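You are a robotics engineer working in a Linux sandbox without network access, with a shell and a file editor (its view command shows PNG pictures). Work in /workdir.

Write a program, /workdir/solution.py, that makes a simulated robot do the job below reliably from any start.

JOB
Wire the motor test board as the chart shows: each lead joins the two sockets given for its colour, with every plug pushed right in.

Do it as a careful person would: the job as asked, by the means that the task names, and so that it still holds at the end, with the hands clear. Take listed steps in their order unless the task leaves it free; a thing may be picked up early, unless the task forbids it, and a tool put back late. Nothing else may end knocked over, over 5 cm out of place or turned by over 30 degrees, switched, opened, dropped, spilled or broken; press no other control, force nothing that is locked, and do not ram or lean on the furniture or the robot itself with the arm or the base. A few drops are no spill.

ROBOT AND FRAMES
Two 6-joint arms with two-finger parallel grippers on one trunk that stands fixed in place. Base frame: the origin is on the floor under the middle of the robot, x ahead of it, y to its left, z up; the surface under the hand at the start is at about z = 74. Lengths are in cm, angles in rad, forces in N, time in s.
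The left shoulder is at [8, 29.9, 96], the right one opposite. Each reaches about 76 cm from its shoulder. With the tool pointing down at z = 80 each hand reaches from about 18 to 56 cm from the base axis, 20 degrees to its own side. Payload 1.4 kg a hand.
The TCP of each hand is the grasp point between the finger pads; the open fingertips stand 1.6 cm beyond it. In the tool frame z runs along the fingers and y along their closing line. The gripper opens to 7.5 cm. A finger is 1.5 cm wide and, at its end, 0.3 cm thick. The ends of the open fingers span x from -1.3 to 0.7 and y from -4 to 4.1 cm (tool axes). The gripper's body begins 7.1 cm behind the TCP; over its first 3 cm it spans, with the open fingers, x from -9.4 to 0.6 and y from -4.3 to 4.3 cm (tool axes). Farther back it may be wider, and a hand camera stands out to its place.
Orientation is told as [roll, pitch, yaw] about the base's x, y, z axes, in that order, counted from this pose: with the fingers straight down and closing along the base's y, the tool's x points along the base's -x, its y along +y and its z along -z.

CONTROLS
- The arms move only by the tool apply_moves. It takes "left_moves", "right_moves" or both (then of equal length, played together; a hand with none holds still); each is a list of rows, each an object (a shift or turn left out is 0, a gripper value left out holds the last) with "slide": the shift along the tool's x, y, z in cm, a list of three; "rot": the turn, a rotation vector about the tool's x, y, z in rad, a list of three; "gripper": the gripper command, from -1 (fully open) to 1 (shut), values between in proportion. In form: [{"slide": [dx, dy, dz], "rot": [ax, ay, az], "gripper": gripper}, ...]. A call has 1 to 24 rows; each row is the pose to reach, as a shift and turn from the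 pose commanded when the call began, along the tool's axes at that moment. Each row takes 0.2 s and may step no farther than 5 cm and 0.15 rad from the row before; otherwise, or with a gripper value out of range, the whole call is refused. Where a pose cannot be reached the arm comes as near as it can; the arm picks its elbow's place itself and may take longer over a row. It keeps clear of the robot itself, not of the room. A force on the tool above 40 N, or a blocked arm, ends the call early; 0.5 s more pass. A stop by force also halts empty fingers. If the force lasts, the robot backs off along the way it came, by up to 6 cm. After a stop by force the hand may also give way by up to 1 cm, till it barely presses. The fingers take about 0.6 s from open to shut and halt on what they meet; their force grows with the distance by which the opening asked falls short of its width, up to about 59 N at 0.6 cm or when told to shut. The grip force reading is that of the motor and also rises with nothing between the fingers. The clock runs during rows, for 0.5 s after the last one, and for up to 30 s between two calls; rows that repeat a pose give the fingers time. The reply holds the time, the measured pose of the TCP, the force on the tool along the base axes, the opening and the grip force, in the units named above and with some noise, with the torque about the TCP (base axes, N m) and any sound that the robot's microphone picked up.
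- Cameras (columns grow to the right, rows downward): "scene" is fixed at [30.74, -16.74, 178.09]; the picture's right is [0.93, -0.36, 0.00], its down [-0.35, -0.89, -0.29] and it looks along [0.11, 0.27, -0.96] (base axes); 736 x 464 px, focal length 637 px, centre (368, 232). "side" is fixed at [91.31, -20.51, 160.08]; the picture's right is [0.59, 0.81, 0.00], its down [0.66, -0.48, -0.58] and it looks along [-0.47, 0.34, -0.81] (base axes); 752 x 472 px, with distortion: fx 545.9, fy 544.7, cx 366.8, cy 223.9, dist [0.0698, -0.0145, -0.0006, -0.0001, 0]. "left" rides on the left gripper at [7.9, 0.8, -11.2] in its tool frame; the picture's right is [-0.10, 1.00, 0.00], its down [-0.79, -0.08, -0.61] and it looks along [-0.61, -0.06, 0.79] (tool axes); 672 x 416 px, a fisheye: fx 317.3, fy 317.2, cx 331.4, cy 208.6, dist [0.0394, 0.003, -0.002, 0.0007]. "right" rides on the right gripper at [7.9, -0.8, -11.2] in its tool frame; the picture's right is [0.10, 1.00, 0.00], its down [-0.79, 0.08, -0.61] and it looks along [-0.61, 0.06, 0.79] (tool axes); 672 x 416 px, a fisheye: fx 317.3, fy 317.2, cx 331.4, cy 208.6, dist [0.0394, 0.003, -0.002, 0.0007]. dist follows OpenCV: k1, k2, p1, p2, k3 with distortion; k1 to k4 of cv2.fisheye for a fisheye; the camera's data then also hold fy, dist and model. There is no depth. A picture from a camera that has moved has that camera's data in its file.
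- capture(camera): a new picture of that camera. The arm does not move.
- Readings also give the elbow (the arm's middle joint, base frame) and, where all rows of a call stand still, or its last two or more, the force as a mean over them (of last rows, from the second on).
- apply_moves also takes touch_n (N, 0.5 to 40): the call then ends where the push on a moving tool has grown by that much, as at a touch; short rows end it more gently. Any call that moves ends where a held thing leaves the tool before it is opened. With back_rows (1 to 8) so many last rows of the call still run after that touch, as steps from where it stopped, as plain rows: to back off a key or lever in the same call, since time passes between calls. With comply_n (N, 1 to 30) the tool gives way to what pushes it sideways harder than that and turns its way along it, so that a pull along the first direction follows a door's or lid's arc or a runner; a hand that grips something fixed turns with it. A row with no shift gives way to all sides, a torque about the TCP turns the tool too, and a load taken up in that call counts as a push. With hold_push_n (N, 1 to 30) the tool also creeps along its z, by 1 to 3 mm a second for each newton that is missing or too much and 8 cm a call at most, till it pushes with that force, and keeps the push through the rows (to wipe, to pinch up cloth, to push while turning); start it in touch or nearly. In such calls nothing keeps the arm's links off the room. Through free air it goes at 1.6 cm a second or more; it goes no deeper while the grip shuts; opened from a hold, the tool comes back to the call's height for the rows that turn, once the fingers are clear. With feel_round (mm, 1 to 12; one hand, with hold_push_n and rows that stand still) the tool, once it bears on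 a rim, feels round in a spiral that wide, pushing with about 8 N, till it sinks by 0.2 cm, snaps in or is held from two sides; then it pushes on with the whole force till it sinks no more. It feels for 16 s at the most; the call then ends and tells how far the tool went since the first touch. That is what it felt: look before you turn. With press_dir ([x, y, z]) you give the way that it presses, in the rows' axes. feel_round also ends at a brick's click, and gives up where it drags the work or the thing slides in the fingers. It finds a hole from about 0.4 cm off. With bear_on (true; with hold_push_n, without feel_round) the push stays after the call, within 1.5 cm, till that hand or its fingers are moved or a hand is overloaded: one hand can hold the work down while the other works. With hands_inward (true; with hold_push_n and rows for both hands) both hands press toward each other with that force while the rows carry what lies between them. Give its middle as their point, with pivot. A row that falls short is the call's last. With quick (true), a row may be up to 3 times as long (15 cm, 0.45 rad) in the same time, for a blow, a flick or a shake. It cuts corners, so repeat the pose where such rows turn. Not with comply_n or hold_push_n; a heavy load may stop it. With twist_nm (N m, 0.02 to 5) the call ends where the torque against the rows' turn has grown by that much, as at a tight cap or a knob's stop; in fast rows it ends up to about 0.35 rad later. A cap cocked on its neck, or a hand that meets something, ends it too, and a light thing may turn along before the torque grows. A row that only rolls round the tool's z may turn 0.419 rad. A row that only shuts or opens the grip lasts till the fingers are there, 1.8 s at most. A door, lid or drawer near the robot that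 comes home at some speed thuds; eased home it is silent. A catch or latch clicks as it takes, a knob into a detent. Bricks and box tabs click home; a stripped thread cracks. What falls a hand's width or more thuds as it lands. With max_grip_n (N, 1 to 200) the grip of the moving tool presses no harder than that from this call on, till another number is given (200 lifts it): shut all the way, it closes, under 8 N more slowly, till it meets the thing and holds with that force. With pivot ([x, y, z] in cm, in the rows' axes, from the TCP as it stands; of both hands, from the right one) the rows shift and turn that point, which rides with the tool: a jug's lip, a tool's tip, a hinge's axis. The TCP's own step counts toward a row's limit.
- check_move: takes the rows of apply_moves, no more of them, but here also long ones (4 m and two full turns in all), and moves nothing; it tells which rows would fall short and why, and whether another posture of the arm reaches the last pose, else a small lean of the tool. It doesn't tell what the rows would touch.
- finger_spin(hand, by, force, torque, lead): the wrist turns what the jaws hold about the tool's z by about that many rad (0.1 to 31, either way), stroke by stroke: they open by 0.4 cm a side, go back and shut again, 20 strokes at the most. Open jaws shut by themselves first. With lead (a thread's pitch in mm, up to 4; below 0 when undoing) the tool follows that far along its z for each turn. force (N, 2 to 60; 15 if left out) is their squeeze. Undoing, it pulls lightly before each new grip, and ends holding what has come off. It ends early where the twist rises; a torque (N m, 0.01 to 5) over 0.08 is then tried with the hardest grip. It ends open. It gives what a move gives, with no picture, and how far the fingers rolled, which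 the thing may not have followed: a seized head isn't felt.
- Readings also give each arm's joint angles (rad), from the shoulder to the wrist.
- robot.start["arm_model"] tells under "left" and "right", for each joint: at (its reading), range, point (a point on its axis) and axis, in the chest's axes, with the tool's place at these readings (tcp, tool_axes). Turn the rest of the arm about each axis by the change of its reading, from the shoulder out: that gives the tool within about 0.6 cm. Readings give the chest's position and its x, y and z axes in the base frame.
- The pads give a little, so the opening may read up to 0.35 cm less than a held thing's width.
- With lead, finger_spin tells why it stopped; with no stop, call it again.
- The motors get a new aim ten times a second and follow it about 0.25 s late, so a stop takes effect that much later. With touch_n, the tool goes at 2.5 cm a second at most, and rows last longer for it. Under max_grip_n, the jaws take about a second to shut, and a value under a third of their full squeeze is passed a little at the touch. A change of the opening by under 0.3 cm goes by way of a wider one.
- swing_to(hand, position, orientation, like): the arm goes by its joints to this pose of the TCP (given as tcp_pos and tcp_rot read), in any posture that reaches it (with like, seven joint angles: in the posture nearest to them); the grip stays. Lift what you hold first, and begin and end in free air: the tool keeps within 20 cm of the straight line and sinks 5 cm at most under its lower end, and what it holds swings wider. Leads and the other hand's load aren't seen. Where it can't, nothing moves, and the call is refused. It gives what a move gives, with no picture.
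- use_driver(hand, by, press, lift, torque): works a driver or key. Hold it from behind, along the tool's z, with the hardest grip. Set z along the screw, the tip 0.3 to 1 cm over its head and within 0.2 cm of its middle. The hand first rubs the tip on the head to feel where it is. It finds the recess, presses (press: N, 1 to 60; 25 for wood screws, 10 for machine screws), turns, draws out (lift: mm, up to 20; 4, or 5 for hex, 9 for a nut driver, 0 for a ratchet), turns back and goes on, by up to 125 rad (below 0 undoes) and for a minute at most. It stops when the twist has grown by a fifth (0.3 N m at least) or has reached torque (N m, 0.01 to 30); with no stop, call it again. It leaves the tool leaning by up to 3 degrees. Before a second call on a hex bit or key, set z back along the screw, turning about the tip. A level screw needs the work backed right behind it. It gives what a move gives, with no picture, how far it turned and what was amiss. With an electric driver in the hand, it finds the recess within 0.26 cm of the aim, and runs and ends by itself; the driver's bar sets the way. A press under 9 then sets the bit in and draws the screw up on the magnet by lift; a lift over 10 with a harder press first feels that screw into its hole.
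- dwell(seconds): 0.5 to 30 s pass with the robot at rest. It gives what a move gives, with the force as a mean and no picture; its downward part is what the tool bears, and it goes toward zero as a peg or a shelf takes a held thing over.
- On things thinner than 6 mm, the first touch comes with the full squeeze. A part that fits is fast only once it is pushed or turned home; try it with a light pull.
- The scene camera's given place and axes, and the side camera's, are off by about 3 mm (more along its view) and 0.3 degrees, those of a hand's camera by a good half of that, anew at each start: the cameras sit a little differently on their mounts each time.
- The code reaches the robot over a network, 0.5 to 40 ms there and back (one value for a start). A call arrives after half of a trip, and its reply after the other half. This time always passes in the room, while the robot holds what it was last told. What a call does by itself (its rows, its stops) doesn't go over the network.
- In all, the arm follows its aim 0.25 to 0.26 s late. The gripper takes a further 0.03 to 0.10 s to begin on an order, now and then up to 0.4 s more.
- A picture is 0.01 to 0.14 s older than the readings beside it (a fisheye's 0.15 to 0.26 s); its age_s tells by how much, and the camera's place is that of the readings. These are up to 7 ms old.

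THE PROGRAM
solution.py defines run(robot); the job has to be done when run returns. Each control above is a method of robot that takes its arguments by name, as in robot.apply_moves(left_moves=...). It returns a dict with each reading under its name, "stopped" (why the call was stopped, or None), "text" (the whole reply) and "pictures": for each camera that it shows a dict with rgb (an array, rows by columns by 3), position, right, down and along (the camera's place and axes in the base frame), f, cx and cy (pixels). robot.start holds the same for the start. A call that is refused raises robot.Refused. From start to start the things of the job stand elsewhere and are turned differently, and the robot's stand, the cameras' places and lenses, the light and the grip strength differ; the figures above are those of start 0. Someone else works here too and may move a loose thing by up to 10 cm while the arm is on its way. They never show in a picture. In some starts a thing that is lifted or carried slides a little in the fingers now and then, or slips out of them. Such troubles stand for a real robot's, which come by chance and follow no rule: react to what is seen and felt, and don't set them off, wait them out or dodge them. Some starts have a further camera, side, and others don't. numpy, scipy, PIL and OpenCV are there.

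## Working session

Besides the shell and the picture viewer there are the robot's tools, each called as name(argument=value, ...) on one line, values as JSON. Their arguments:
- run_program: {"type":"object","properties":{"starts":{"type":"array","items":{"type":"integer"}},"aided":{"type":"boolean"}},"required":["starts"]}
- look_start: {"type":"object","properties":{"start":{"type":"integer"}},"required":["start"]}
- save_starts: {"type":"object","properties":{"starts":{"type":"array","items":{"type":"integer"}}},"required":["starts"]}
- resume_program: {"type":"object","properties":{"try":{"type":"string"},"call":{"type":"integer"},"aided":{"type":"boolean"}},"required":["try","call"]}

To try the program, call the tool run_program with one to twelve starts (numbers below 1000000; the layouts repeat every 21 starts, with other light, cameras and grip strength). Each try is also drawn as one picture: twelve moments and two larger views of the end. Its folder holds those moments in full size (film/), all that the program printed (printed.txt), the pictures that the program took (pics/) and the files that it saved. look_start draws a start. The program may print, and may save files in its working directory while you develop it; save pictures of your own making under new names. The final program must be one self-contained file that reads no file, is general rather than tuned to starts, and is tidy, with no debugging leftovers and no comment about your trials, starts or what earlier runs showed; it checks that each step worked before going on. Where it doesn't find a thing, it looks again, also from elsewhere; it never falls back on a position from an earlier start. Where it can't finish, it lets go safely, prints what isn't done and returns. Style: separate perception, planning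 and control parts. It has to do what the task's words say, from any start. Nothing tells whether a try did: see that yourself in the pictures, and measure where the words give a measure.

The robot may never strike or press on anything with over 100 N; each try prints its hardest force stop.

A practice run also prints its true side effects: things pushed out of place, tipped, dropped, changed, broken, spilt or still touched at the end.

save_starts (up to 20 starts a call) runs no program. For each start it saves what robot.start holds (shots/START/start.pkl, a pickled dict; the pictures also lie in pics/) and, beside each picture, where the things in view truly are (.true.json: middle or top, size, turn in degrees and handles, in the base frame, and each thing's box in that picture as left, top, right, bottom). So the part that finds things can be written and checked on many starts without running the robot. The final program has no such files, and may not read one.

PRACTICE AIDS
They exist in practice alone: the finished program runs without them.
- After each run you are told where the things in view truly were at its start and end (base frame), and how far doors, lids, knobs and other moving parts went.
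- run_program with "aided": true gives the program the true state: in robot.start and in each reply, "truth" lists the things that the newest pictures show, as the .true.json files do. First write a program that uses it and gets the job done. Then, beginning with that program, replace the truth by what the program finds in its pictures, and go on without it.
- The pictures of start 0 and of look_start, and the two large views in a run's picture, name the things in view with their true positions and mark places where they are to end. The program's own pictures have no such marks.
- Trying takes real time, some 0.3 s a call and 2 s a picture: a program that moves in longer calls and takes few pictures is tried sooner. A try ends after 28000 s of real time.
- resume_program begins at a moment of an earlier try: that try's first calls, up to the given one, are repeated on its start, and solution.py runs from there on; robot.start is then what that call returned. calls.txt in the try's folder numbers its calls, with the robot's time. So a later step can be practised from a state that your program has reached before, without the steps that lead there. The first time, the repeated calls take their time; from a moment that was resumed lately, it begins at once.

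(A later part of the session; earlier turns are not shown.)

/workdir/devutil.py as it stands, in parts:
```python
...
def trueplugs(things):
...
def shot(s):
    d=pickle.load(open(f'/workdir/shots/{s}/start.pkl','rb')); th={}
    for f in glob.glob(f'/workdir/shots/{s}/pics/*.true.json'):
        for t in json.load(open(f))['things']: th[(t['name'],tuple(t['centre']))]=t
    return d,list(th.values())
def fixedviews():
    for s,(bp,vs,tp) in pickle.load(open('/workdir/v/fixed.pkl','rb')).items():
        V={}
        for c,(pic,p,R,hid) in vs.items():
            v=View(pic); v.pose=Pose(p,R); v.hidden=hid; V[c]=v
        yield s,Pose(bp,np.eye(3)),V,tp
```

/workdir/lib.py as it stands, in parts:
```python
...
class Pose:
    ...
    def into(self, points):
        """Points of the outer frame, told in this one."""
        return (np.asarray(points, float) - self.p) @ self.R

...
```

```bash
cd /workdir; cat devutil.py; cat dev.py; cat devbot.py; cat solution.py; cat lastpics.py mont.py; ls runs; cat /tmp/t7.py; cat /tmp/t8.py
```

```text
import sys; sys.path.insert(0,'/workdir')
from lib import *
import pickle,time,json,glob,os
from mont import mont
np.set_printoptions(precision=3,suppress=True,linewidth=200)
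def loadpic(png):
    j=json.load(open(png[:-4]+'.json')); j['rgb']=cv2.imread(png)[...,::-1]; return j
def hide_own(view,pic,tool,opening):
    for s in (1,-1):
        f=finger_points(opening,s)
        for k in range(0,len(f)-4,4): view.hide(tool.out(f[k:k+8]))
    view.hide(tool.out(list(itertools.product((-9.4,0.7),(-5.5,5.5),(-7.1,-10)))))
def readpose(d,h): return Pose(d[h+'_tcp_pos'],Rotation.from_euler('xyz',d[h+'_tcp_rot']).as_matrix()@TOOL_DOWN)
def bgr(v): return np.ascontiguousarray(v.rgb[...,::-1])
def trueplugs(things):
    "colour, body centre, axis"
    out=[]
    for t in things:
        if t['name'].endswith(' plug'):
            c=t['name'].split()[0]; p=np.array(t['centre']); L=[u for u in things if u['name']==c+' test lead']
            a=None
            if L:
                C=np.array(L[0]['corners']); e=C[np.argmin(np.abs(norm(C-p)-2.5))]
                if abs(norm(e-p)-2.5)<.3: a=unit(p-e)
            out.append((c,p-(0.4*a if a is not None else 0),a))
    return out
def shot(s):
    d=pickle.load(open(f'/workdir/shots/{s}/start.pkl','rb')); th={}
    for f in glob.glob(f'/workdir/shots/{s}/pics/*.true.json'):
        for t in json.load(open(f))['things']: th[(t['name'],tuple(t['centre']))]=t
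    return d,list(th.values())
def fixedviews():
    for s,(bp,vs,tp) in pickle.load(open('/workdir/v/fixed.pkl','rb')).items():
        V={}
        for c,(pic,p,R,hid) in vs.items():
            v=View(pic); v.pose=Pose(p,R); v.hidden=hid; V[c]=v
        yield s,Pose(bp,np.eye(3)),V,tp
exec(open('/workdir/parts/base.py').read())
import copy, json, glob
from mont import mont
ZT=78.0; RES=0.04
TX0,TX1,TY0,TY1=-4.0,6.0,-25.0,25.0
SOCK=np.array([[0,(2-k)*9.6+s*2.1,0] for k in range(5) for s in (1,-1)])
def b2w(B,P): # B=(x,y,yaw,z)
    return np.asarray(P,float)@rv([0,0,B[2]]).T+[B[0],B[1],B[3]]
def grid(res=RES):
    X,Y=np.meshgrid(np.arange(TX1,TX0,-res),np.arange(TY1,TY0,-res),indexing='ij')
    return np.stack([X,Y,0*X],-1)
G=grid()
def rect(c,B,G=G):
    uv=c.proj(b2w(B,G)).astype(np.float32)
    return cv2.remap(c.rgb,uv[...,0],uv[...,1],cv2.INTER_CUBIC)
def feat(im,s=12):
    g=np.log(im.astype(np.float32)+25); return g-cv2.GaussianBlur(g,(0,0),s)
def px(p): return np.array([(TY1-p[1])/RES,(TX1-p[0])/RES])
PATCH=[(s[0],s[1],1.0,1.0) for s in SOCK]+[(-1.8,s[1],0.85,1.5) for s in SOCK]+[(2.8,(2-k)*9.6+d,0.9,1.3) for k in range(5) for d in (2.2,0,-2.2)]
def match(c,B,T,rad):
    O=feat(cv2.copyMakeBorder(rect(c,B,GG),0,0,0,0,0)); out=[]
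    r=int(rad/RES)
    for (x,y,hx,hy) in PATCH:
        u,v=np.round(px((x,y))).astype(int); a,b=int(hy/RES),int(hx/RES)
        t=T[v-b:v+b+1,u-a:u+a+1]; w=O[v-b-r+PAD:v+b+1+r+PAD,u-a-r+PAD:u+a+1+r+PAD]
        m=cv2.matchTemplate(w,t,cv2.TM_CCOEFF_NORMED); _,s,_,l=cv2.minMaxLoc(m)
        if not(0<l[0]<2*r and 0<l[1]<2*r): continue
        f=lambda a,b,c:0.5*(a-c)/(a-2*b+c-1e-9)
        du=l[0]-r+f(*m[l[1],l[0]-1:l[0]+2]); dv=l[1]-r+f(*m[l[1]-1:l[1]+2,l[0]])
        out.append(([x,y,0],c.proj(b2w(B,[x-dv*RES,y-du*RES,0])),s))
    return out
PAD=90
_X,_Y=np.meshgrid(TX1+PAD*RES-RES*np.arange(G.shape[0]+2*PAD),TY1+PAD*RES-RES*np.arange(G.shape[1]+2*PAD),indexing='ij'); GG=np.stack([_X,_Y,0*_X],-1)
def moved(c,x):
    d=copy.copy(c); d.p=c.p+x[:3]; d.R=rv(x[3:])@c.R; return d
def coarse(c,B,T,rad=3.4,angs=(0,)):
    best=None
    for a in angs:
        B2=np.array(B)+[0,0,a,0]
        O=cv2.resize(feat(rect(c,B2,GG),20),None,fx=.25,fy=.25,interpolation=cv2.INTER_AREA); t=cv2.resize(T[50:225],None,fx=.25,fy=.25,interpolation=cv2.INTER_AREA)
        m=cv2.matchTemplate(O,t,cv2.TM_CCOEFF_NORMED); _,s,_,l=cv2.minMaxLoc(m)
        if best is None or s>best[0]: best=(s,a,-(l[1]*4-50-PAD)*RES,-(l[0]*4-PAD)*RES)
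    s,a,dx,dy=best; B2=np.array(B)+[0,0,a,0]; B2[:2]=b2w(B2,[dx,dy,0])[:2]
    return B2,s
def fitcam(c,B,T,rads=(3.0,1.0,0.5,0.3),thr=0.6):
    c0=c; x=np.zeros(6); n=0; rms=9
    rng=np.random.default_rng(0)
    for it,rad in enumerate(rads):
        M=[m for m in match(c,B,T,rad) if m[2]>thr]
        if len(M)<5: return None,0,9
        P=b2w(B,[m[0] for m in M]); U=np.array([m[1] for m in M])
        if it==0:
            D=c.onz(U,B[3])-P; k=np.argmax([(np.linalg.norm(D-d,axis=1)<0.8).sum() for d in D]); ok=np.linalg.norm(D-D[k],axis=1)<1.0
            P,U=P[ok],U[ok]
        w=(1,1)[0]
        f=lambda x:np.r_[(moved(c0,x).proj(P)-U).ravel(),x[:3]*(0.5 if it==0 else .02),x[3:]*(10 if it==0 else .5)]
        x=least_squares(f,x,loss='soft_l1' if it<2 else 'cauchy',f_scale=0.5).x; c=moved(c0,x)
        e=np.linalg.norm(c.proj(P)-U,axis=1); n=(e<1).sum(); rms=np.sqrt(np.mean(e[e<1]**2)) if n else 9
    return c,n,rms
def fitboard(c,B,T,free_z=False):
    for rad in (1.0,0.4):
        M=[m for m in match(c,B,T,rad) if m[2]>0.6]
        if len(M)<8: return None,0
        P=np.array([m[0] for m in M]); U=np.array([m[1] for m in M])
        f=lambda b:(c.proj(b2w(np.r_[b[:3],b[3] if free_z else ZT],P))-U).ravel()
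        B=least_squares(f,B,loss='cauchy',f_scale=0.5).x
    return B,len(M)
def loadT(): return feat(cv2.imread('/workdir/tmpl.png')[...,::-1])
def findboard(c,T):
    best=None
    for a in np.radians(np.arange(-10,10.1,2)):
        X,Y=np.meshgrid(np.arange(70,34,-.16),np.arange(50,-50,-.16),indexing='ij')
        O=feat(rect(c,(0,0,a,ZT),np.stack([X,Y,0*X],-1)),3); t=cv2.resize(T[50:225],None,fx=.25,fy=.25,interpolation=cv2.INTER_AREA)
        m=cv2.matchTemplate(O,t,cv2.TM_CCOEFF_NORMED); _,s,_,l=cv2.minMaxLoc(m)
        if best is None or s>best[0]:
            p=b2w((0,0,a,ZT),[70-l[1]*.16-(TX1-50*RES),50-l[0]*.16-TY1,0]); best=(s,np.array([p[0],p[1],a,ZT]))
    return best
import sys; sys.path.insert(0,'/workdir')
from dev import *
LOG=[]
UP=np.array([0,0,1.])
class Bot:
    def __init__(s,robot,B,start=0):
        s.r=robot; s.last=robot.start; s.T=loadT(); s.B=B
        am=pickle.load(open(f'/workdir/shots/{start}/start.pkl','rb'))['arm_model']
        s.kin={h:Kin(am[h]) for h in am}
        s.corr={h:(np.zeros(3),np.eye(3)) for h in am}
    def raw(s,h): return np.array(s.last[h+'_tcp_pos']), rpy_to_R(s.last[h+'_tcp_rot'])
    def pose(s,h):
        p,R=s.raw(h); dp,D=s.corr[h]; return p+dp,D@R
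    def call(s,name,**kw):
        t=time.time(); r=getattr(s.r,name)(**kw)
        if 'left_tcp_pos' in r: s.last=r
        LOG.append((name,kw,r))
        extra=[l for l in r['text'].split('\n') if not l.startswith(('left_','right_','time','chest','left joints a','right joints a','taken'))]
        print(len(LOG),name,'dt %.1f'%(time.time()-t),'t',r.get('time'),r.get('stopped') or '',extra or '')
        return r
    def goto(s,h,p,R=None,grip=None,step=3.0,astep=0.12,hold=1,**kw):
        if R is None: R=s.pose(h)[1]
        q,e=s.kin[h].ik(p-s.corr[h][0],s.corr[h][1].T@R,s.last[h+'_joint angles'])
        if e>0.05: print('   UNREACHABLE',p,q,e)
        for _ in range(5):
            p0,Rc=s.pose(h); d=Rc.T@(p-p0); w=lg(Rc.T@R)
            n=max(1,int(np.ceil(max(np.linalg.norm(d)/step,np.linalg.norm(w)/astep))))
            m=min(n,24-hold)
            rows=[dict(slide=list(map(float,d*(i+1)/n)),rot=list(map(float,w*(i+1)/n))) for i in range(m)]
            if grip is not None:
                for r in rows: r['gripper']=grip
            rows+= [rows[-1]]*hold
            r=s.call('apply_moves',**{h+'_moves':rows},**kw)
            if m==n or r['stopped']: break
        p0,Rc=s.pose(h); print('   at',p0,'err',p0-p,np.degrees(lg(Rc@R.T)),'F',s.last[h+'_force'],'open',s.last[h+'_opening'],'q',s.last[h+'_joint angles'])
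    def grip(s,h,g,n=4,**kw):
        s.call('apply_moves',**{h+'_moves':[dict(gripper=g)]*n},**kw); print('   open',s.last[h+'_opening'],s.last[h+'_gripper_force'])
    def cap(s,c):
        r=s.call('capture',camera=c); s.truth=r.get('truth'); return Cam(r['pictures'][c])
    def plugs(s,col=''):
        for t in s.last.get('truth',[]):
            if t['name'].endswith('plug') and t['name'].startswith(col): print('   truth',t['name'],t['centre'],t['yaw'],t['tilt'],t['foot_top_z'])
    def fix(s,h):
        c=s.cap(h); p,R=s.raw(h); dp,D=s.corr[h]
        c1=copy.copy(c); c1.p=p+dp+D@(c.p-p); c1.R=D@c.R
        c2,k,rms=fitcam(c1,s.B,s.T,rads=(2.0,1.0,.5,.3))
        if c2 is None or k<7: print('   no fix'); return c1
        D=c2.R@c.R.T; dp=c2.p+D@(p-c.p)-p; s.corr[h]=(dp,D)
        print('   fix',h,k,round(rms,2),dp,np.degrees(lg(D))); return c2
    def save(s): pickle.dump(LOG,open('log.pkl','wb'))
def opening(w): return float(1-2*w/7.5)
def plugR(a,up,tilt):
    t=np.radians(tilt); return toolR(a*np.sin(t)-up*np.cos(t),a*np.cos(t)+up*np.sin(t))
CAMP=np.array([7.9,0,-11.2])
def lookpose(cam,target,above=12):
    d=unit(target-cam); y=unit(np.cross(UP,d)); pitch=np.arcsin(-d[2])
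    f=np.cross(y,UP); t=np.radians(52.3+above)-pitch
    R=toolR(f*np.sin(t)-UP*np.cos(t),-f*np.cos(t)-UP*np.sin(t))
    return cam-R@CAMP,R
KJ=np.array([300,350,300,11,11,10.])
def track(L,h,am):
    pc=np.array(am[h+'_tcp_pos']); Rc=rpy_to_R(am[h+'_tcp_rot'])
    for n,kw,r in L:
        if h+'_moves' in kw:
            row=kw[h+'_moves'][-1]; pc=pc+Rc@row.get('slide',[0,0,0]); Rc=Rc@rv(row.get('rot',[0,0,0]))
    return pc,Rc
def forcecmd(k,q,p,R,tip,F):
    "commanded pose that makes the tip push with F when the tool stands at p,R"
    qd,_=k.ik(p,R,q); pp,RR,pts,axs=k.fk(qd,True)
    tau=np.cross(axs,(pp+RR@tip-pts)/100)@F
    qc=qd.copy(); qc[k.J]+=tau/KJ
    return k.fk(qc)
def cmdmove(b,h,cur,new,n=2,hold=2,**kw):
    d=cur[1].T@(new[0]-cur[0]); w=lg(cur[1].T@new[1]); n=max(n,int(np.linalg.norm(w)/.1)+1,int(np.linalg.norm(d)/3)+1)
    rows=[dict(slide=list(map(float,d*(i+1)/n)),rot=list(map(float,w*(i+1)/n))) for i in range(n)]
    return b.call('apply_moves',**{h+'_moves':rows+[rows[-1]]*hold},**kw)
def truthplug(b,col,near):
    ts=[t for t in b.last['truth'] if t['name']==col+' plug']
    return min(ts,key=lambda t:np.linalg.norm(np.array(t['centre'])-near))
import sys; sys.path.insert(0,'/workdir')
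from devbot import *
def run(robot):
    b=Bot(robot,np.array([54.5,11.5,0,ZT]))
    try:
        tip=np.array([2.654,0,2.803]); k=b.kin['left']
        am=pickle.load(open('/workdir/shots/0/start.pkl','rb'))
        L=((pickle.load(open('/workdir/runs/006_start0/log.pkl','rb'))[:15]+pickle.load(open('/workdir/runs/009_start0/log.pkl','rb')))[:27]+pickle.load(open('/workdir/runs/011_start0/log.pkl','rb')))[:39]
        cur=track(L,'left',am); p,R=b.raw('left')
        new=(p+0.3*UP,R); cmdmove(b,'left',cur,new); print(b.last['left_force']); b.plugs('green')
        b.grip('left',opening(2.6)); b.plugs('green'); b.cap('left'); b.cap('right')
        p,R=b.pose('left'); b.goto('left',p+[-7,0,3],R); b.cap('left')
        b.goto('left',np.array([42,25,90.]),R)
        b.goto('right',np.array([42,-15,95.]),R0); b.fix('right'); b.cap('scene'); b.cap('side'); b.plugs('green')
    finally: b.save()
import sys,glob,os
from mont import mont
d=sorted(glob.glob('runs/*'),key=os.path.getmtime)[-1] if sys.argv[1]=='-' else glob.glob(f'runs/{sys.argv[1]}*')[0]
f=[x for x in sorted(glob.glob(d+'/pics/*.png')) if not os.path.basename(x).startswith('000')]
print(d,[os.path.basename(x) for x in f])
sel=eval('f['+sys.argv[2]+']') if ':' in sys.argv[2] else [f[int(i)] for i in sys.argv[2].split(',')]
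mont(sel,int(sys.argv[3]),float(sys.argv[4]),labels=[os.path.basename(a) for a in sel])
import sys,cv2,numpy as np
def mont(ims,cols=2,scale=1.0,out='v/a.png',labels=None):
    ims=[cv2.imread(i) if isinstance(i,str) else i for i in ims]
    ims=[cv2.resize(i,None,fx=scale,fy=scale,interpolation=cv2.INTER_CUBIC if scale>1 else cv2.INTER_AREA) for i in ims]
    if labels:
        for i,l in zip(ims,labels): cv2.putText(i,str(l),(4,16),0,0.5,(0,0,0),3); cv2.putText(i,str(l),(4,16),0,0.5,(0,255,255),1)
    h=max(i.shape[0] for i in ims); w=max(i.shape[1] for i in ims)
    ims=[cv2.copyMakeBorder(i,0,h-i.shape[0],0,w-i.shape[1],0) for i in ims]
    while len(ims)%cols: ims.append(np.zeros_like(ims[0]))
    cv2.imwrite(out,np.vstack([np.hstack(ims[i:i+cols]) for i in range(0,len(ims),cols)]))
if __name__=='__main__':
    import os
    mont(sys.argv[3:],int(sys.argv[1]),float(sys.argv[2]),labels=[os.path.basename(a) for a in sys.argv[3:]])
003_start0
004_start0
005_start0
006_start0
007_start0
008_start0
009_start0
010_start0
011_start0
012_start0
import sys; sys.path.insert(0,'/workdir')
from devutil import *
pe=PlugEye(); R={}; F={}; ims=[]; M={}; PP={}; FP={}
for s,b,V,tp in fixedviews():
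    if s>=30: break
    t=time.time(); ev=[Evidence(V[h],35) for h in HANDS]; fr=Pose([*b.p[:2],LYING_Z+.1],b.R)
    for c in COLOURS:
        fs=pe.search(ev,c,fr,(-28,-38),(-4.5,27),3 if c!='black' else 5); used=set()
        for col,p,a in tp:
            if col!=c or a is None: continue
            vis=max(pe.scores(e,c,p[None],a[None])[1][0].min() for e in ev)
            k=min(range(len(fs)),key=lambda i:norm(fs[i].centre-p)) if fs else None
            if k is None or norm(fs[k].centre-p)>1.5:
                if vis>.8: M.setdefault(c,[]).append(s)
                continue
            used.add(k); f=fs[k]; d=f.centre-p
            if vis>.8: R.setdefault(c,[]).append([f.score,d@a,d@np.cross(UP,a),d[2],np.degrees(np.arctan2(np.cross(a,f.axis)[2],a@f.axis)),np.degrees(f.axis[2])]); PP.setdefault(c,[]).append(f.parts)
        for k,f in enumerate(fs):
            if k not in used and min(norm(f.centre-p) for col,p,a in tp if col==c)>3: F.setdefault(c,[]).append((round(f.score,2),s,*b.into(f.centre)[:2].round().tolist())); FP.setdefault(c,[]).append(f.parts)
    if s in(2,6): ims+= [np.clip(ev[0].maps['black']*255,0,255).astype(np.uint8)[:260],np.clip(ev[1].maps['black']*255,0,255).astype(np.uint8)[:260]]
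    if s==2: ims+= [np.clip(sum(ev[k].maps[c] for c in HUES)*255,0,255).astype(np.uint8)[:260] for k in(0,1)]
print(time.time()-t)
for c in R: print(c,len(R[c]),'missed',M.get(c),'\n',np.percentile(R[c],[0,10,50,90,100],axis=0).T.round(2).tolist(),'\n parts',np.percentile(PP[c],10,axis=0),np.median(PP[c],0),'\n false',sorted(F.get(c,[]))[::-1][:5],np.median(FP[c],0))
mont(ims,2,1.2,out='/workdir/v/a.png')
import sys; sys.path.insert(0,'/workdir')
from devutil import *
CH={'red':(0,2),'yellow':(1,4),'green':(5,8),'blue':(6,9),'black':(3,7)}
held=Plug('x',np.zeros(3),AHEAD).seen_from(Grasp().pose(Plug('x',np.array([0,0,74.6]),AHEAD)).shifted(-74.6*UP)); print(held,held.tip)
seen=set()
for s,b,V,tp in fixedviews():
    if s>20: break
    d,_=shot(s); arms={h:Arm(h,d) for h in HANDS}; P=Planner(arms,b,CH); out=[]
    for c,p,a in sorted(tp,key=lambda t:(t[0],-t[1][1])):
        if a is None: continue
        nat='left' if a[1]>0 else 'right'; g={h:P.grasp(h,Plug(c,p,a)) for h in [nat]}
        if g[nat] is None or g[nat].awkwardness>.5: out.append(f"{c}{nat[0].upper()}{b.into(p)[:2].round()}:"+' '.join(h[0]+('-' if v is None else str(np.degrees([v.lean,v.swing,v.heel]).round())) for h,v in g.items()))
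    print(s,b.p[:2],*out)
    if tuple(b.p) not in seen:
        seen.add(tuple(b.p))
        for h in HANDS:
            r=[]
            for i in range(10):
                y=P.approach(h,held,i)
                if y is None: r.append('--'); continue
                st=[P.stop(h,upright_pose(held,P.socket(i)+o,y)) for o in(STATION,0*UP)]
                w=P.watch(OTHER[h],P.socket(i)+STATION,st)
                r.append(f'{np.degrees(y):.0f}'+('!' if w is None else f'({norm(w.pose.out(CAMERA_IN_TOOL)-P.socket(i)-STATION):.0f})'))
            print('      ',h,*r,'survey',b.into(P.survey(h).pose.out(CAMERA_IN_TOOL)).round())
```

```bash
cd /workdir; python3 - <<'E'
import pickle,numpy as np
s=pickle.load(open('shots/0/start.pkl','rb'))
for k,v in s.items():
    if k=='pictures':
        for c,p in v.items(): print(c,{a:(b if a!='rgb' else b.shape) for a,b in p.items()})
    else: print(k,v)
E
ls shots/0 shots/0/pics; cat shots/0/pics/000_scene.true.json | head -c 3000
```

```text
stopped None
text time: 0.0
left_tcp_pos: [35.91, 28.79, 95.65]
left_tcp_rot: [-0.004, 0.0, -0.002]
left_force: [0.4, 0.5, 0.8]
left_wrist_torque: [-0.02, -0.01, -0.01]
left_opening: 7.49
left_gripper_force: 0.1
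left_joint angles: [0.035, 0.274, 0.0, 1.606, 1.26, 1.567, 0.033]
left_elbow: [15.14, 29.78, 121.34]
right_tcp_pos: [29.65, -40.46, 95.46]
right_tcp_rot: [-0.009, 0.002, -0.002]
right_force: [0.0, -0.5, -0.6]
right_wrist_torque: [-0.03, 0.04, 0.01]
right_opening: 7.48
right_gripper_force: 0.0
right_joint angles: [-0.353, 0.108, 0.0, 1.813, 1.22, 1.58, -0.351]
right_elbow: [10.63, -31.77, 122.03]
chest position: [0.0, -0.01, 95.98]
chest axes: [[1.0, 0.0, 0.0], [0.0, 1.0, 0.0], [0.0, 0.0, 1.0]]
time 0.0
left_tcp_pos [35.91, 28.79, 95.65]
left_tcp_rot [-0.004, 0.0, -0.002]
left_force [0.4, 0.5, 0.8]
left_wrist_torque [-0.02, -0.01, -0.01]
left_opening 7.49
left_gripper_force 0.1
left_joint angles [0.035, 0.274, 0.0, 1.606, 1.26, 1.567, 0.033]
left_elbow [15.14, 29.78, 121.34]
right_tcp_pos [29.65, -40.46, 95.46]
right_tcp_rot [-0.009, 0.002, -0.002]
right_force [0.0, -0.5, -0.6]
right_wrist_torque [-0.03, 0.04, 0.01]
right_opening 7.48
right_gripper_force 0.0
right_joint angles [-0.353, 0.108, 0.0, 1.813, 1.22, 1.58, -0.351]
right_elbow [10.63, -31.77, 122.03]
chest position [0.0, -0.01, 95.98]
chest axes [[1.0, 0.0, 0.0], [0.0, 1.0, 0.0], [0.0, 0.0, 1.0]]
scene {'position': array([ 30.74, -16.74, 178.09]), 'right': array([ 0.9317, -0.3634,  0.    ]), 'down': array([-0.3473, -0.8906, -0.2936]), 'along': array([ 0.1067,  0.2735, -0.9559]), 'f': 637.4, 'cx': 368.0, 'cy': 232.0, 'age_s': 0.1, 'rgb': (464, 736, 3)}
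right {'position': array([ 21.76, -41.14, 106.74]), 'right': array([-0.096 ,  0.9954, -0.0093]), 'down': array([0.7884, 0.0818, 0.6096]), 'along': array([ 0.6075,  0.0512, -0.7927]), 'f': 317.3, 'cx': 331.4, 'cy': 208.6, 'fy': 317.2, 'dist': array([ 0.0394,  0.003 , -0.002 ,  0.0007]), 'model': 'fisheye', 'age_s': 0.171, 'rgb': (416, 672, 3)}
left {'position': array([ 27.99,  29.6 , 106.89]), 'right': array([ 0.0987,  0.9951, -0.003 ]), 'down': array([ 0.7864, -0.0761,  0.613 ]), 'along': array([ 0.6098, -0.063 , -0.7901]), 'f': 317.3, 'cx': 331.4, 'cy': 208.6, 'fy': 317.2, 'dist': array([ 0.0394,  0.003 , -0.002 ,  0.0007]), 'model': 'fisheye', 'age_s': 0.182, 'rgb': (416, 672, 3)}
side {'position': array([ 91.31, -20.51, 160.08]), 'right': array([0.591 , 0.8066, 0.    ]), 'down': array([ 0.6556, -0.4804, -0.5826]), 'along': array([-0.4699,  0.3443, -0.8128]), 'f': 545.9, 'cx': 366.8, 'cy': 223.9, 'fy': 544.7, 'dist': array([ 0.0698, -0.0145, -0.0006, -0.0001,  0.    ]), 'model': 'radial', 'age_s': 0.086, 'rgb': (472, 752, 3)}
arm_model {'left': {'at': [0.03473, 0.27402, 0.0, 1.60605, 1.26048, 1.56783, 0.03334], 'range': [[-2.58309, 3.01942], [-1.53589, 2.05949], [0.0, 0.0], [0.03491, 3.05433], [-1.53589, 1.53589], [0.03491, 3.10669], [-2.05949, 2.05949]], 'point': [[6.0, 30.0, -4.09], [8.0, 29.93, 0.0], [8.0, 29.93, 0.0], [15.14, 29.68, 25.41], [40.29, 28.8, 23.67], [44.24, 28.67, 16.27], [40.3, 28.8, 12.74]], 'axis': [[0.0, 0.0, -1.0], [0.0348, 0.9994, 0.0], [0.0, 0.0, 0.0], [0.0348, 0.9994, 0.0], [0.0348, 0.9994, 0.0], [0.9994, -0.0348, 0.001], [-0.0008, 0.0029, 1.0]], 'slides': [False, False, False, False, False, False, False], 'tcp': [35.91, 28.76, -0.36], 'tool_axes': [[-1.0, 0.0014, -0.0009], [0.0014, 1.0, -0.0029], [0.0008, -0.0029, -1.0]]}, 'right': {'at': [-0.35203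, 0.10751, 0.0, 1.81375, 1.21911, 1.58022, -0.35029], 'range': [[-2.58309, 3.01942], [-1.53589, 2.05949], [0.0, 0.0], [0.03491, 3.05433], [-1.53589, 1.53589], [0.03491, 3.10669], [-2.05949, 2.05949]], 'point': [[6.0, -30.0, -4.09], [7.88, -30.69, 0.0], [7.88, -30.69, 0.0], [10.54, -31.66, 26.25], [34.07, -40.31, 23.47], [37.79, -41.68, 16.08], [34.07, -40.35, 12.54]], 'axis': [[0.0, 0.0, 1.0], [0.3449, 0.9386, 0.0], [0.0, 0.0, 0.0], [0.3449, 0.9386, 0.0], [0.3449, 0.9386, 0.0], [-0.9386, 0.3449, -0.0012], [-0.0021, -0.0092, -1.0]], 'slides': [False, False, False, False, False, False, False], 'tcp': [29.64, -40.46, -0.55], 'tool_axes': [[-1.0, 0.0019, 0.0021], [0.0019, 1.0, -0.0093], [-0.0021, -0.0092, -1.0]]}}
shots/0:
pics
start.pkl

shots/0/pics:
000_left.json
000_left.png
000_left.true.json
000_right.json
000_right.png
000_right.true.json
000_scene.json
000_scene.png
000_scene.true.json
000_side.json
000_side.png
000_side.true.json
{"time_s": 0.0, "things": [{"name": "blue test lead", "centre": [30.0, 13.4, 74.3], "corners": [[28.7, -3.1, 74.6], [28.7, -3.1, 74.6], [31.2, 29.8, 74.6], [31.2, 29.8, 74.6]], "top_z": 74.6, "box": [277, 169, 329, 349]}, {"name": "blue plug", "centre": [31.4, 32.3, 74.6], "size": [1.2, 1.2, 5.4], "yaw": -92.0, "tilt": 90, "foot_top_z": [74.0, 75.2], "box": [269, 142, 280, 170]}, {"name": "blue plug", "centre": [28.5, -5.6, 74.6], "size": [1.2, 1.2, 5.4], "yaw": -152.0, "tilt": 90, "foot_top_z": [74.0, 75.2], "box": [326, 349, 338, 382]}, {"name": "red test lead", "centre": [33.9, 7.3, 74.3], "corners": [[33.7, 23.7, 74.6], [33.0, -9.2, 74.6], [33.0, -9.2, 74.6], [33.7, 23.7, 74.6]], "top_z": 74.6, "box": [301, 194, 368, 375]}, {"name": "red plug", "centre": [33.6, 26.2, 74.6], "size": [1.2, 1.2, 5.4], "yaw": -66.0, "tilt": 90, "foot_top_z":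 [74.0, 75.2], "box": [290, 168, 304, 195]}, {"name": "red plug", "centre": [32.8, -11.7, 74.6], "size": [1.2, 1.2, 5.4], "yaw": -111.0, "tilt": 90, "foot_top_z": [74.0, 75.2], "box": [365, 375, 377, 409]}, {"name": "black test lead", "centre": [37.7, 16.9, 74.3], "corners": [[35.9, 33.3, 74.6], [38.8, 0.5, 74.6], [38.8, 0.5, 74.6], [35.9, 33.3, 74.6]], "top_z": 74.6, "box": [295, 143, 379, 306]}, {"name": "black plug", "centre": [35.5, 35.8, 74.6], "size": [1.2, 1.2, 5.4], "yaw": -68.0, "tilt": 90, "foot_top_z": [74.0, 75.2], "box": [281, 120, 298, 144]}, {"name": "black plug", "centre": [39.0, -2.0, 74.6], "size": [1.2, 1.2, 5.4], "yaw": -84.0, "tilt": 90, "foot_top_z": [74.0, 75.2], "box": [377, 305, 394, 336]}, {"name": "yellow test lead", "centre": [40.7, 6.6, 74.3], "corners": [[39.9, -9.9, 74.6], [39.9, -9.9, 74.6], [41.2, 23.1, 74.6], [41.2, 23.1, 74.6]], "top_z": 74.6, "box": [343, 183, 409, 364]}, {"name": "yellow plug", "centre": [41.3, 25.6, 74.6], "size": [1.2, 1.2, 5.4], "yaw": -89.0, "tilt": 90, "foot_top_z": [74.0, 75.2], "box": [334, 156, 346, 184]}, {"name": "yellow plug", "centre": [39.7, -12.4, 74.6], "size": [1.2, 1.2, 5.4], "yaw": -101.0, "tilt": 90, "foot_top_z": [74.0, 75.2], "box": [407, 363, 419, 397]}, {"name": "green test lead", "centre": [45.6, 3.8, 74.3], "corners": [[45.5, 20.3, 74.6], [45.4, -12.7, 74.6], [45.4, -12.7, 74.6], [45.5, 20.3, 74.6]], "top_z": 74.6, "box": [372, 189, 448, 368]}, {"name": "green plug", "centre": [45.5, 22.8, 74.6], "size": [1.2, 1.2, 5.4], "yaw": -62.0, "tilt": 90, "foot_top_z": [74.0, 75.2], "box": [362, 162, 375, 189]}, {"name": "green plug", "centre": [45.4, -15.2, 74.6], "size": [1.2, 1.2, 5.4], "yaw": -92.0, "tilt": 90, "foot_top_z": [74.0, 75.2], "box": [446, 367, 461, 401]}, {"name": "brown mailer left front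 ear", "centre": [32.3, -35.9, 74.1], "handles": [[32.7, -33.8, 74.1]], "moves": "turns", "axis": [1.0, 0.0, 0.0], "pivot": [32.1, -38.5, 74.1], "now": -0.0, "shut_open": [90.0, 0.0]}]}
```

View /workdir/start0/pics/000_scene.png

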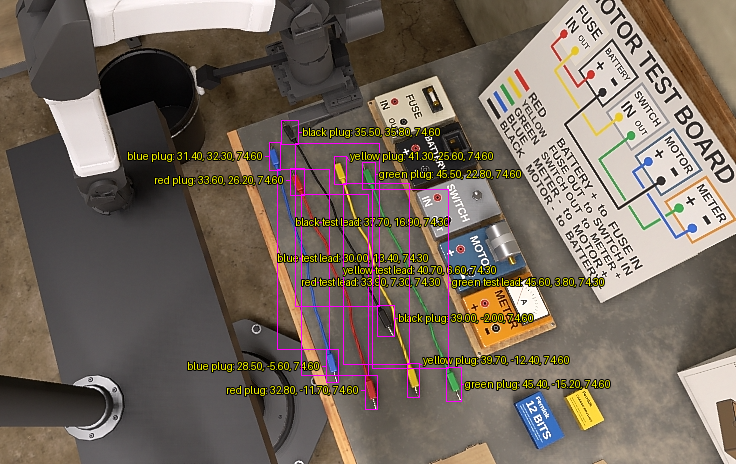

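```bash
cd /workdir; python3 lastpics.py 012 : 2 1.0; cat runs/012_start0/printed.txt | head -40; python3 - <<'E'
from devutil import *
for s in range(21):
    d,th=shot(s); tp=trueplugs(th)
    b=[t for t in th if 'board' in t['name']]
    fv=None
    print(s,end=' ')
    print([t['name'] for t in th if 'plug' not in t['name'] and 'lead' not in t['name']][:0],end='')
print()
for s,b,V,tp in fixedviews():
    if s>20: break
    print(s,b.p[:2],' | '.join(f"{c[:3]} "+' '.join(f"({b.into(p)[0]:.0f},{b.into(p)[1]:.0f}{'' if p[2]<74.75 else '^'})" for cc,p,a in sorted(tp,key=lambda t:-t[1][1]) if cc==c) for c in ('green','yellow','black','red','blue')))
E
```

```text
runs/012_start0 ['055_left.png', '056_right.png', '058_left.png', '062_right.png', '063_scene.png', '064_side.png']
1 apply_moves dt 2.6 t 49.7  
[3.1, 0.2, -2.1]
   truth green plug [54.4, 9.4, 79.1] -180.0 2 [76.4, 81.8]
   truth green plug [45.7, -11.4, 74.6] -4.0 90 [74.0, 75.2]
2 apply_moves dt 2.4 t 51.2  
   open 2.6 0.1
   truth green plug [54.5, 9.4, 79.1] -180.0 1 [76.4, 81.8]
   truth green plug [45.7, -11.4, 74.6] -5.0 90 [74.0, 75.2]
3 capture dt 1.6 t None  
4 capture dt 1.1 t None  
5 apply_moves dt 2.6 t 52.6  
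   at [46.17  9.28 82.22] err [ 0.05 -0.13 -0.01] [ 0.384  0.374 -0.114] F [1.2, -0.8, 1.5] open 2.6 q [0.628, 0.478, 0.0, 2.279, -0.55, 2.096, 0.393]
6 capture dt 1.4 t None  
7 apply_moves dt 2.6 t 54.7  
   at [42.14 25.3  90.17] err [0.14 0.3  0.17] [-0.214  0.096  0.228] F [1.2, -0.8, -0.3] open 2.6 q [0.183, -0.129, 0.0, 2.623, -0.38, 1.726, 0.143]
8 apply_moves dt 2.3 t 58.2  
   at [ 42.17 -15.07  94.95] err [ 0.17 -0.07 -0.05] [-0.117  0.63   0.402] F [-1.1, 0.6, -1.0] open 7.48 q [0.353, 0.668, 0.0, 1.054, 1.429, 1.569, 0.346]
9 capture dt 1.5 t None  
   fix right 29 0.1 [ 0.156  0.136 -0.22 ] [ 0.204  1.05  -2.044]
10 capture dt 1.2 t None  
11 capture dt 0.8 t None  
   truth green plug [54.5, 9.4, 79.1] -180.0 1 [76.4, 81.8]
   truth green plug [45.6, -11.4, 74.6] -1.0 90 [74.0, 75.2]
0 []1 []2 []3 []4 []5 []6 []7 []8 []9 []10 []11 []12 []13 []14 []15 []16 []17 []18 []19 []20 []
0 [54.5 11.5] gre (-9,11) (-9,-26) | yel (-13,14) (-15,-24) | bla (-19,24) (-16,-13) | red (-21,14) (-22,-23) | blu (-23,20) (-26,-17)
1 [49.5  1.5] gre (-8,19) (-10,-18) | yel (-12,20) (-13,-17) | bla (-17,18) (-18,-19) | red (-22,14) (-22,-24) | blu (-10,11) (-11,-27)
2 [54.5  1.5] gre (-9,17) (-8,-20) | yel (-12,18) (-11,-19) | bla (-15,21) (-15,-16) | red (-13,9) (-17,-27) | blu (-27,20) (-23,-17)
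3 [54.5 -3.5] gre (-7,16) (-6,-21) | yel (-12,18) (-14,-19) | bla (-17,7) (-16,-29) | red (-9,6) (-7,-31) | blu (-24,8) (-12,-27)
4 [49.5  6.5] gre (-6,18) (-7,-19) | yel (-9,9) (-10,-29) | bla (-14,7) (-15,-30) | red (-22,15) (-19,-22) | blu (-26,10) (-27,-27)
5 [54.5  1.5] gre (-7,11) (-9,-26) | yel (-13,16) (-14,-22) | bla (-17,19) (-17,-18) | red (-26,16) (-24,-20) | blu (-26,9) (-19,-28)
6 [49.5 -3.5] gre (-14,22) (-9,-15) | yel (-17,22) (-13,-15) | bla (-17,11) (-22,-26) | red (-21,10) (-25,-27) | blu (-25,7) (-14,-28)
7 [49.5  6.5] gre (-8,19) (-10,-18) | yel (-14,11) (-14,-26) | bla (-22,22) (-16,-15) | red (-16,8) (-19,-29) | blu (-25,17) (-23,-21)
8 [44.5  6.5] gre (-13,22) (-10,-15) | yel (-11,13) (-17,-23) | bla (-17,23) (-12,-14) | red (-21,18) (-22,-19) | blu (-26,21) (-25,-17)
9 [49.5  1.5] gre (-6,17) (-6,-20) | yel (-15,24) (-14,-13) | bla (-16,8) (-10,-29) | red (-27,16) (-21,-21) | blu (-18,6) (-20,-31)
10 [54.5 11.5] gre (-7,18) (-6,-19) | yel (-12,16) (-11,-21) | bla (-9,7) (-9,-30) | red (-19,9) (-18,-29) | blu (-24,20) (-27,-18)
11 [44.5 11.5] gre (-7,21) (-7,-16) | yel (-14,12) (-14,-25) | bla (-20,21) (-16,-16) | red (-23,8) (-10,-27) | blu (-25,11) (-25,-27)
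12 [44.5 11.5] gre (-8,15) (-9,-23) | yel (-11,15) (-12,-22) | bla (-17,15) (-15,-22) | red (-26,19) (-21,-18) | blu (-23,11) (-22,-26)
13 [44.5 -3.5] gre (-7,18) (-7,-19) | yel (-11,23) (-12,-14) | bla (-17,19) (-17,-18) | red (-22,6) (-13,-30) | blu (-13,10) (-22,-27)
14 [54.5 -3.5] gre (-10,22) (-10,-15) | yel (-15,22) (-13,-15) | bla (-18,20) (-18,-18) | red (-21,6) (-18,-31) | blu (-27,13) (-23,-24)
15 [54.5 -8.5] gre (-7,21) (-8,-16) | yel (-11,11) (-6,-26) | bla (-16,9) (-16,-28) | red (-19,24) (-21,-13) | blu (-24,13) (-24,-24)
16 [49.5 11.5] gre (-7,22) (-7,-16) | yel (-11,18) (-11,-19) | bla (-16,19) (-16,-19) | red (-19,20) (-20,-17) | blu (-23,7) (-15,-29)
17 [54.5  1.5] gre (-8,16) (-8,-22) | yel (-12,13) (-11,-24) | bla (-16,11) (-19,-26) | red (-20,19) (-20,-18) | blu (-24,21) (-26,-16)
18 [49.5  6.5] gre (-9,18) (-8,-19) | yel (-13,17) (-14,-21) | bla (-15,8) (-12,-29) | red (-22,20) (-26,-17) | blu (-22,12) (-20,-26)
19 [49.5  1.5] gre (-9,15) (-7,-22) | yel (-15,23) (-14,-14) | bla (-18,23) (-18,-14) | red (-22,22) (-21,-15) | blu (-26,22) (-25,-15)
20 [44.5 11.5] gre (-7,7) (-4,-30) | yel (-12,7) (-13,-30) | bla (-15,15) (-15,-22) | red (-19,14) (-21,-23) | blu (-22,6) (-25,-31)
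```

View /workdir/v/a.png

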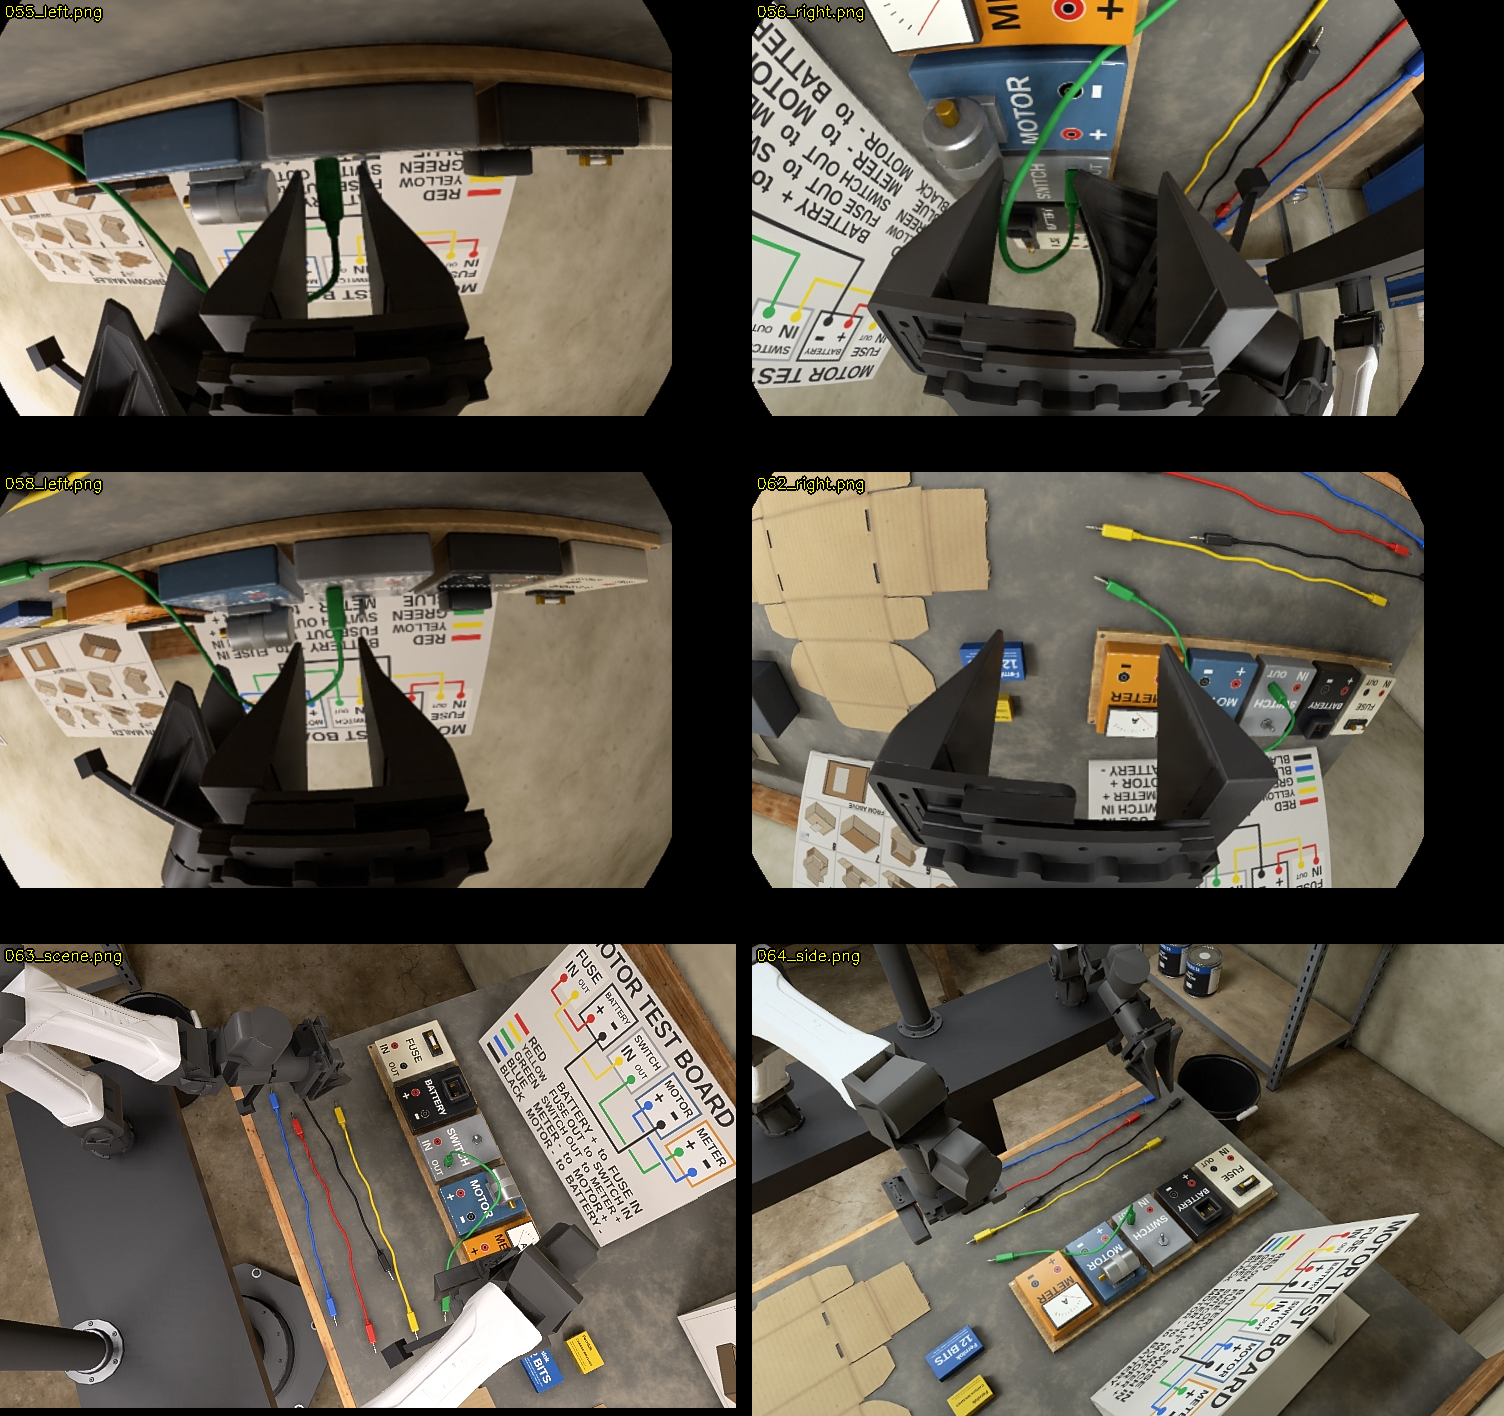

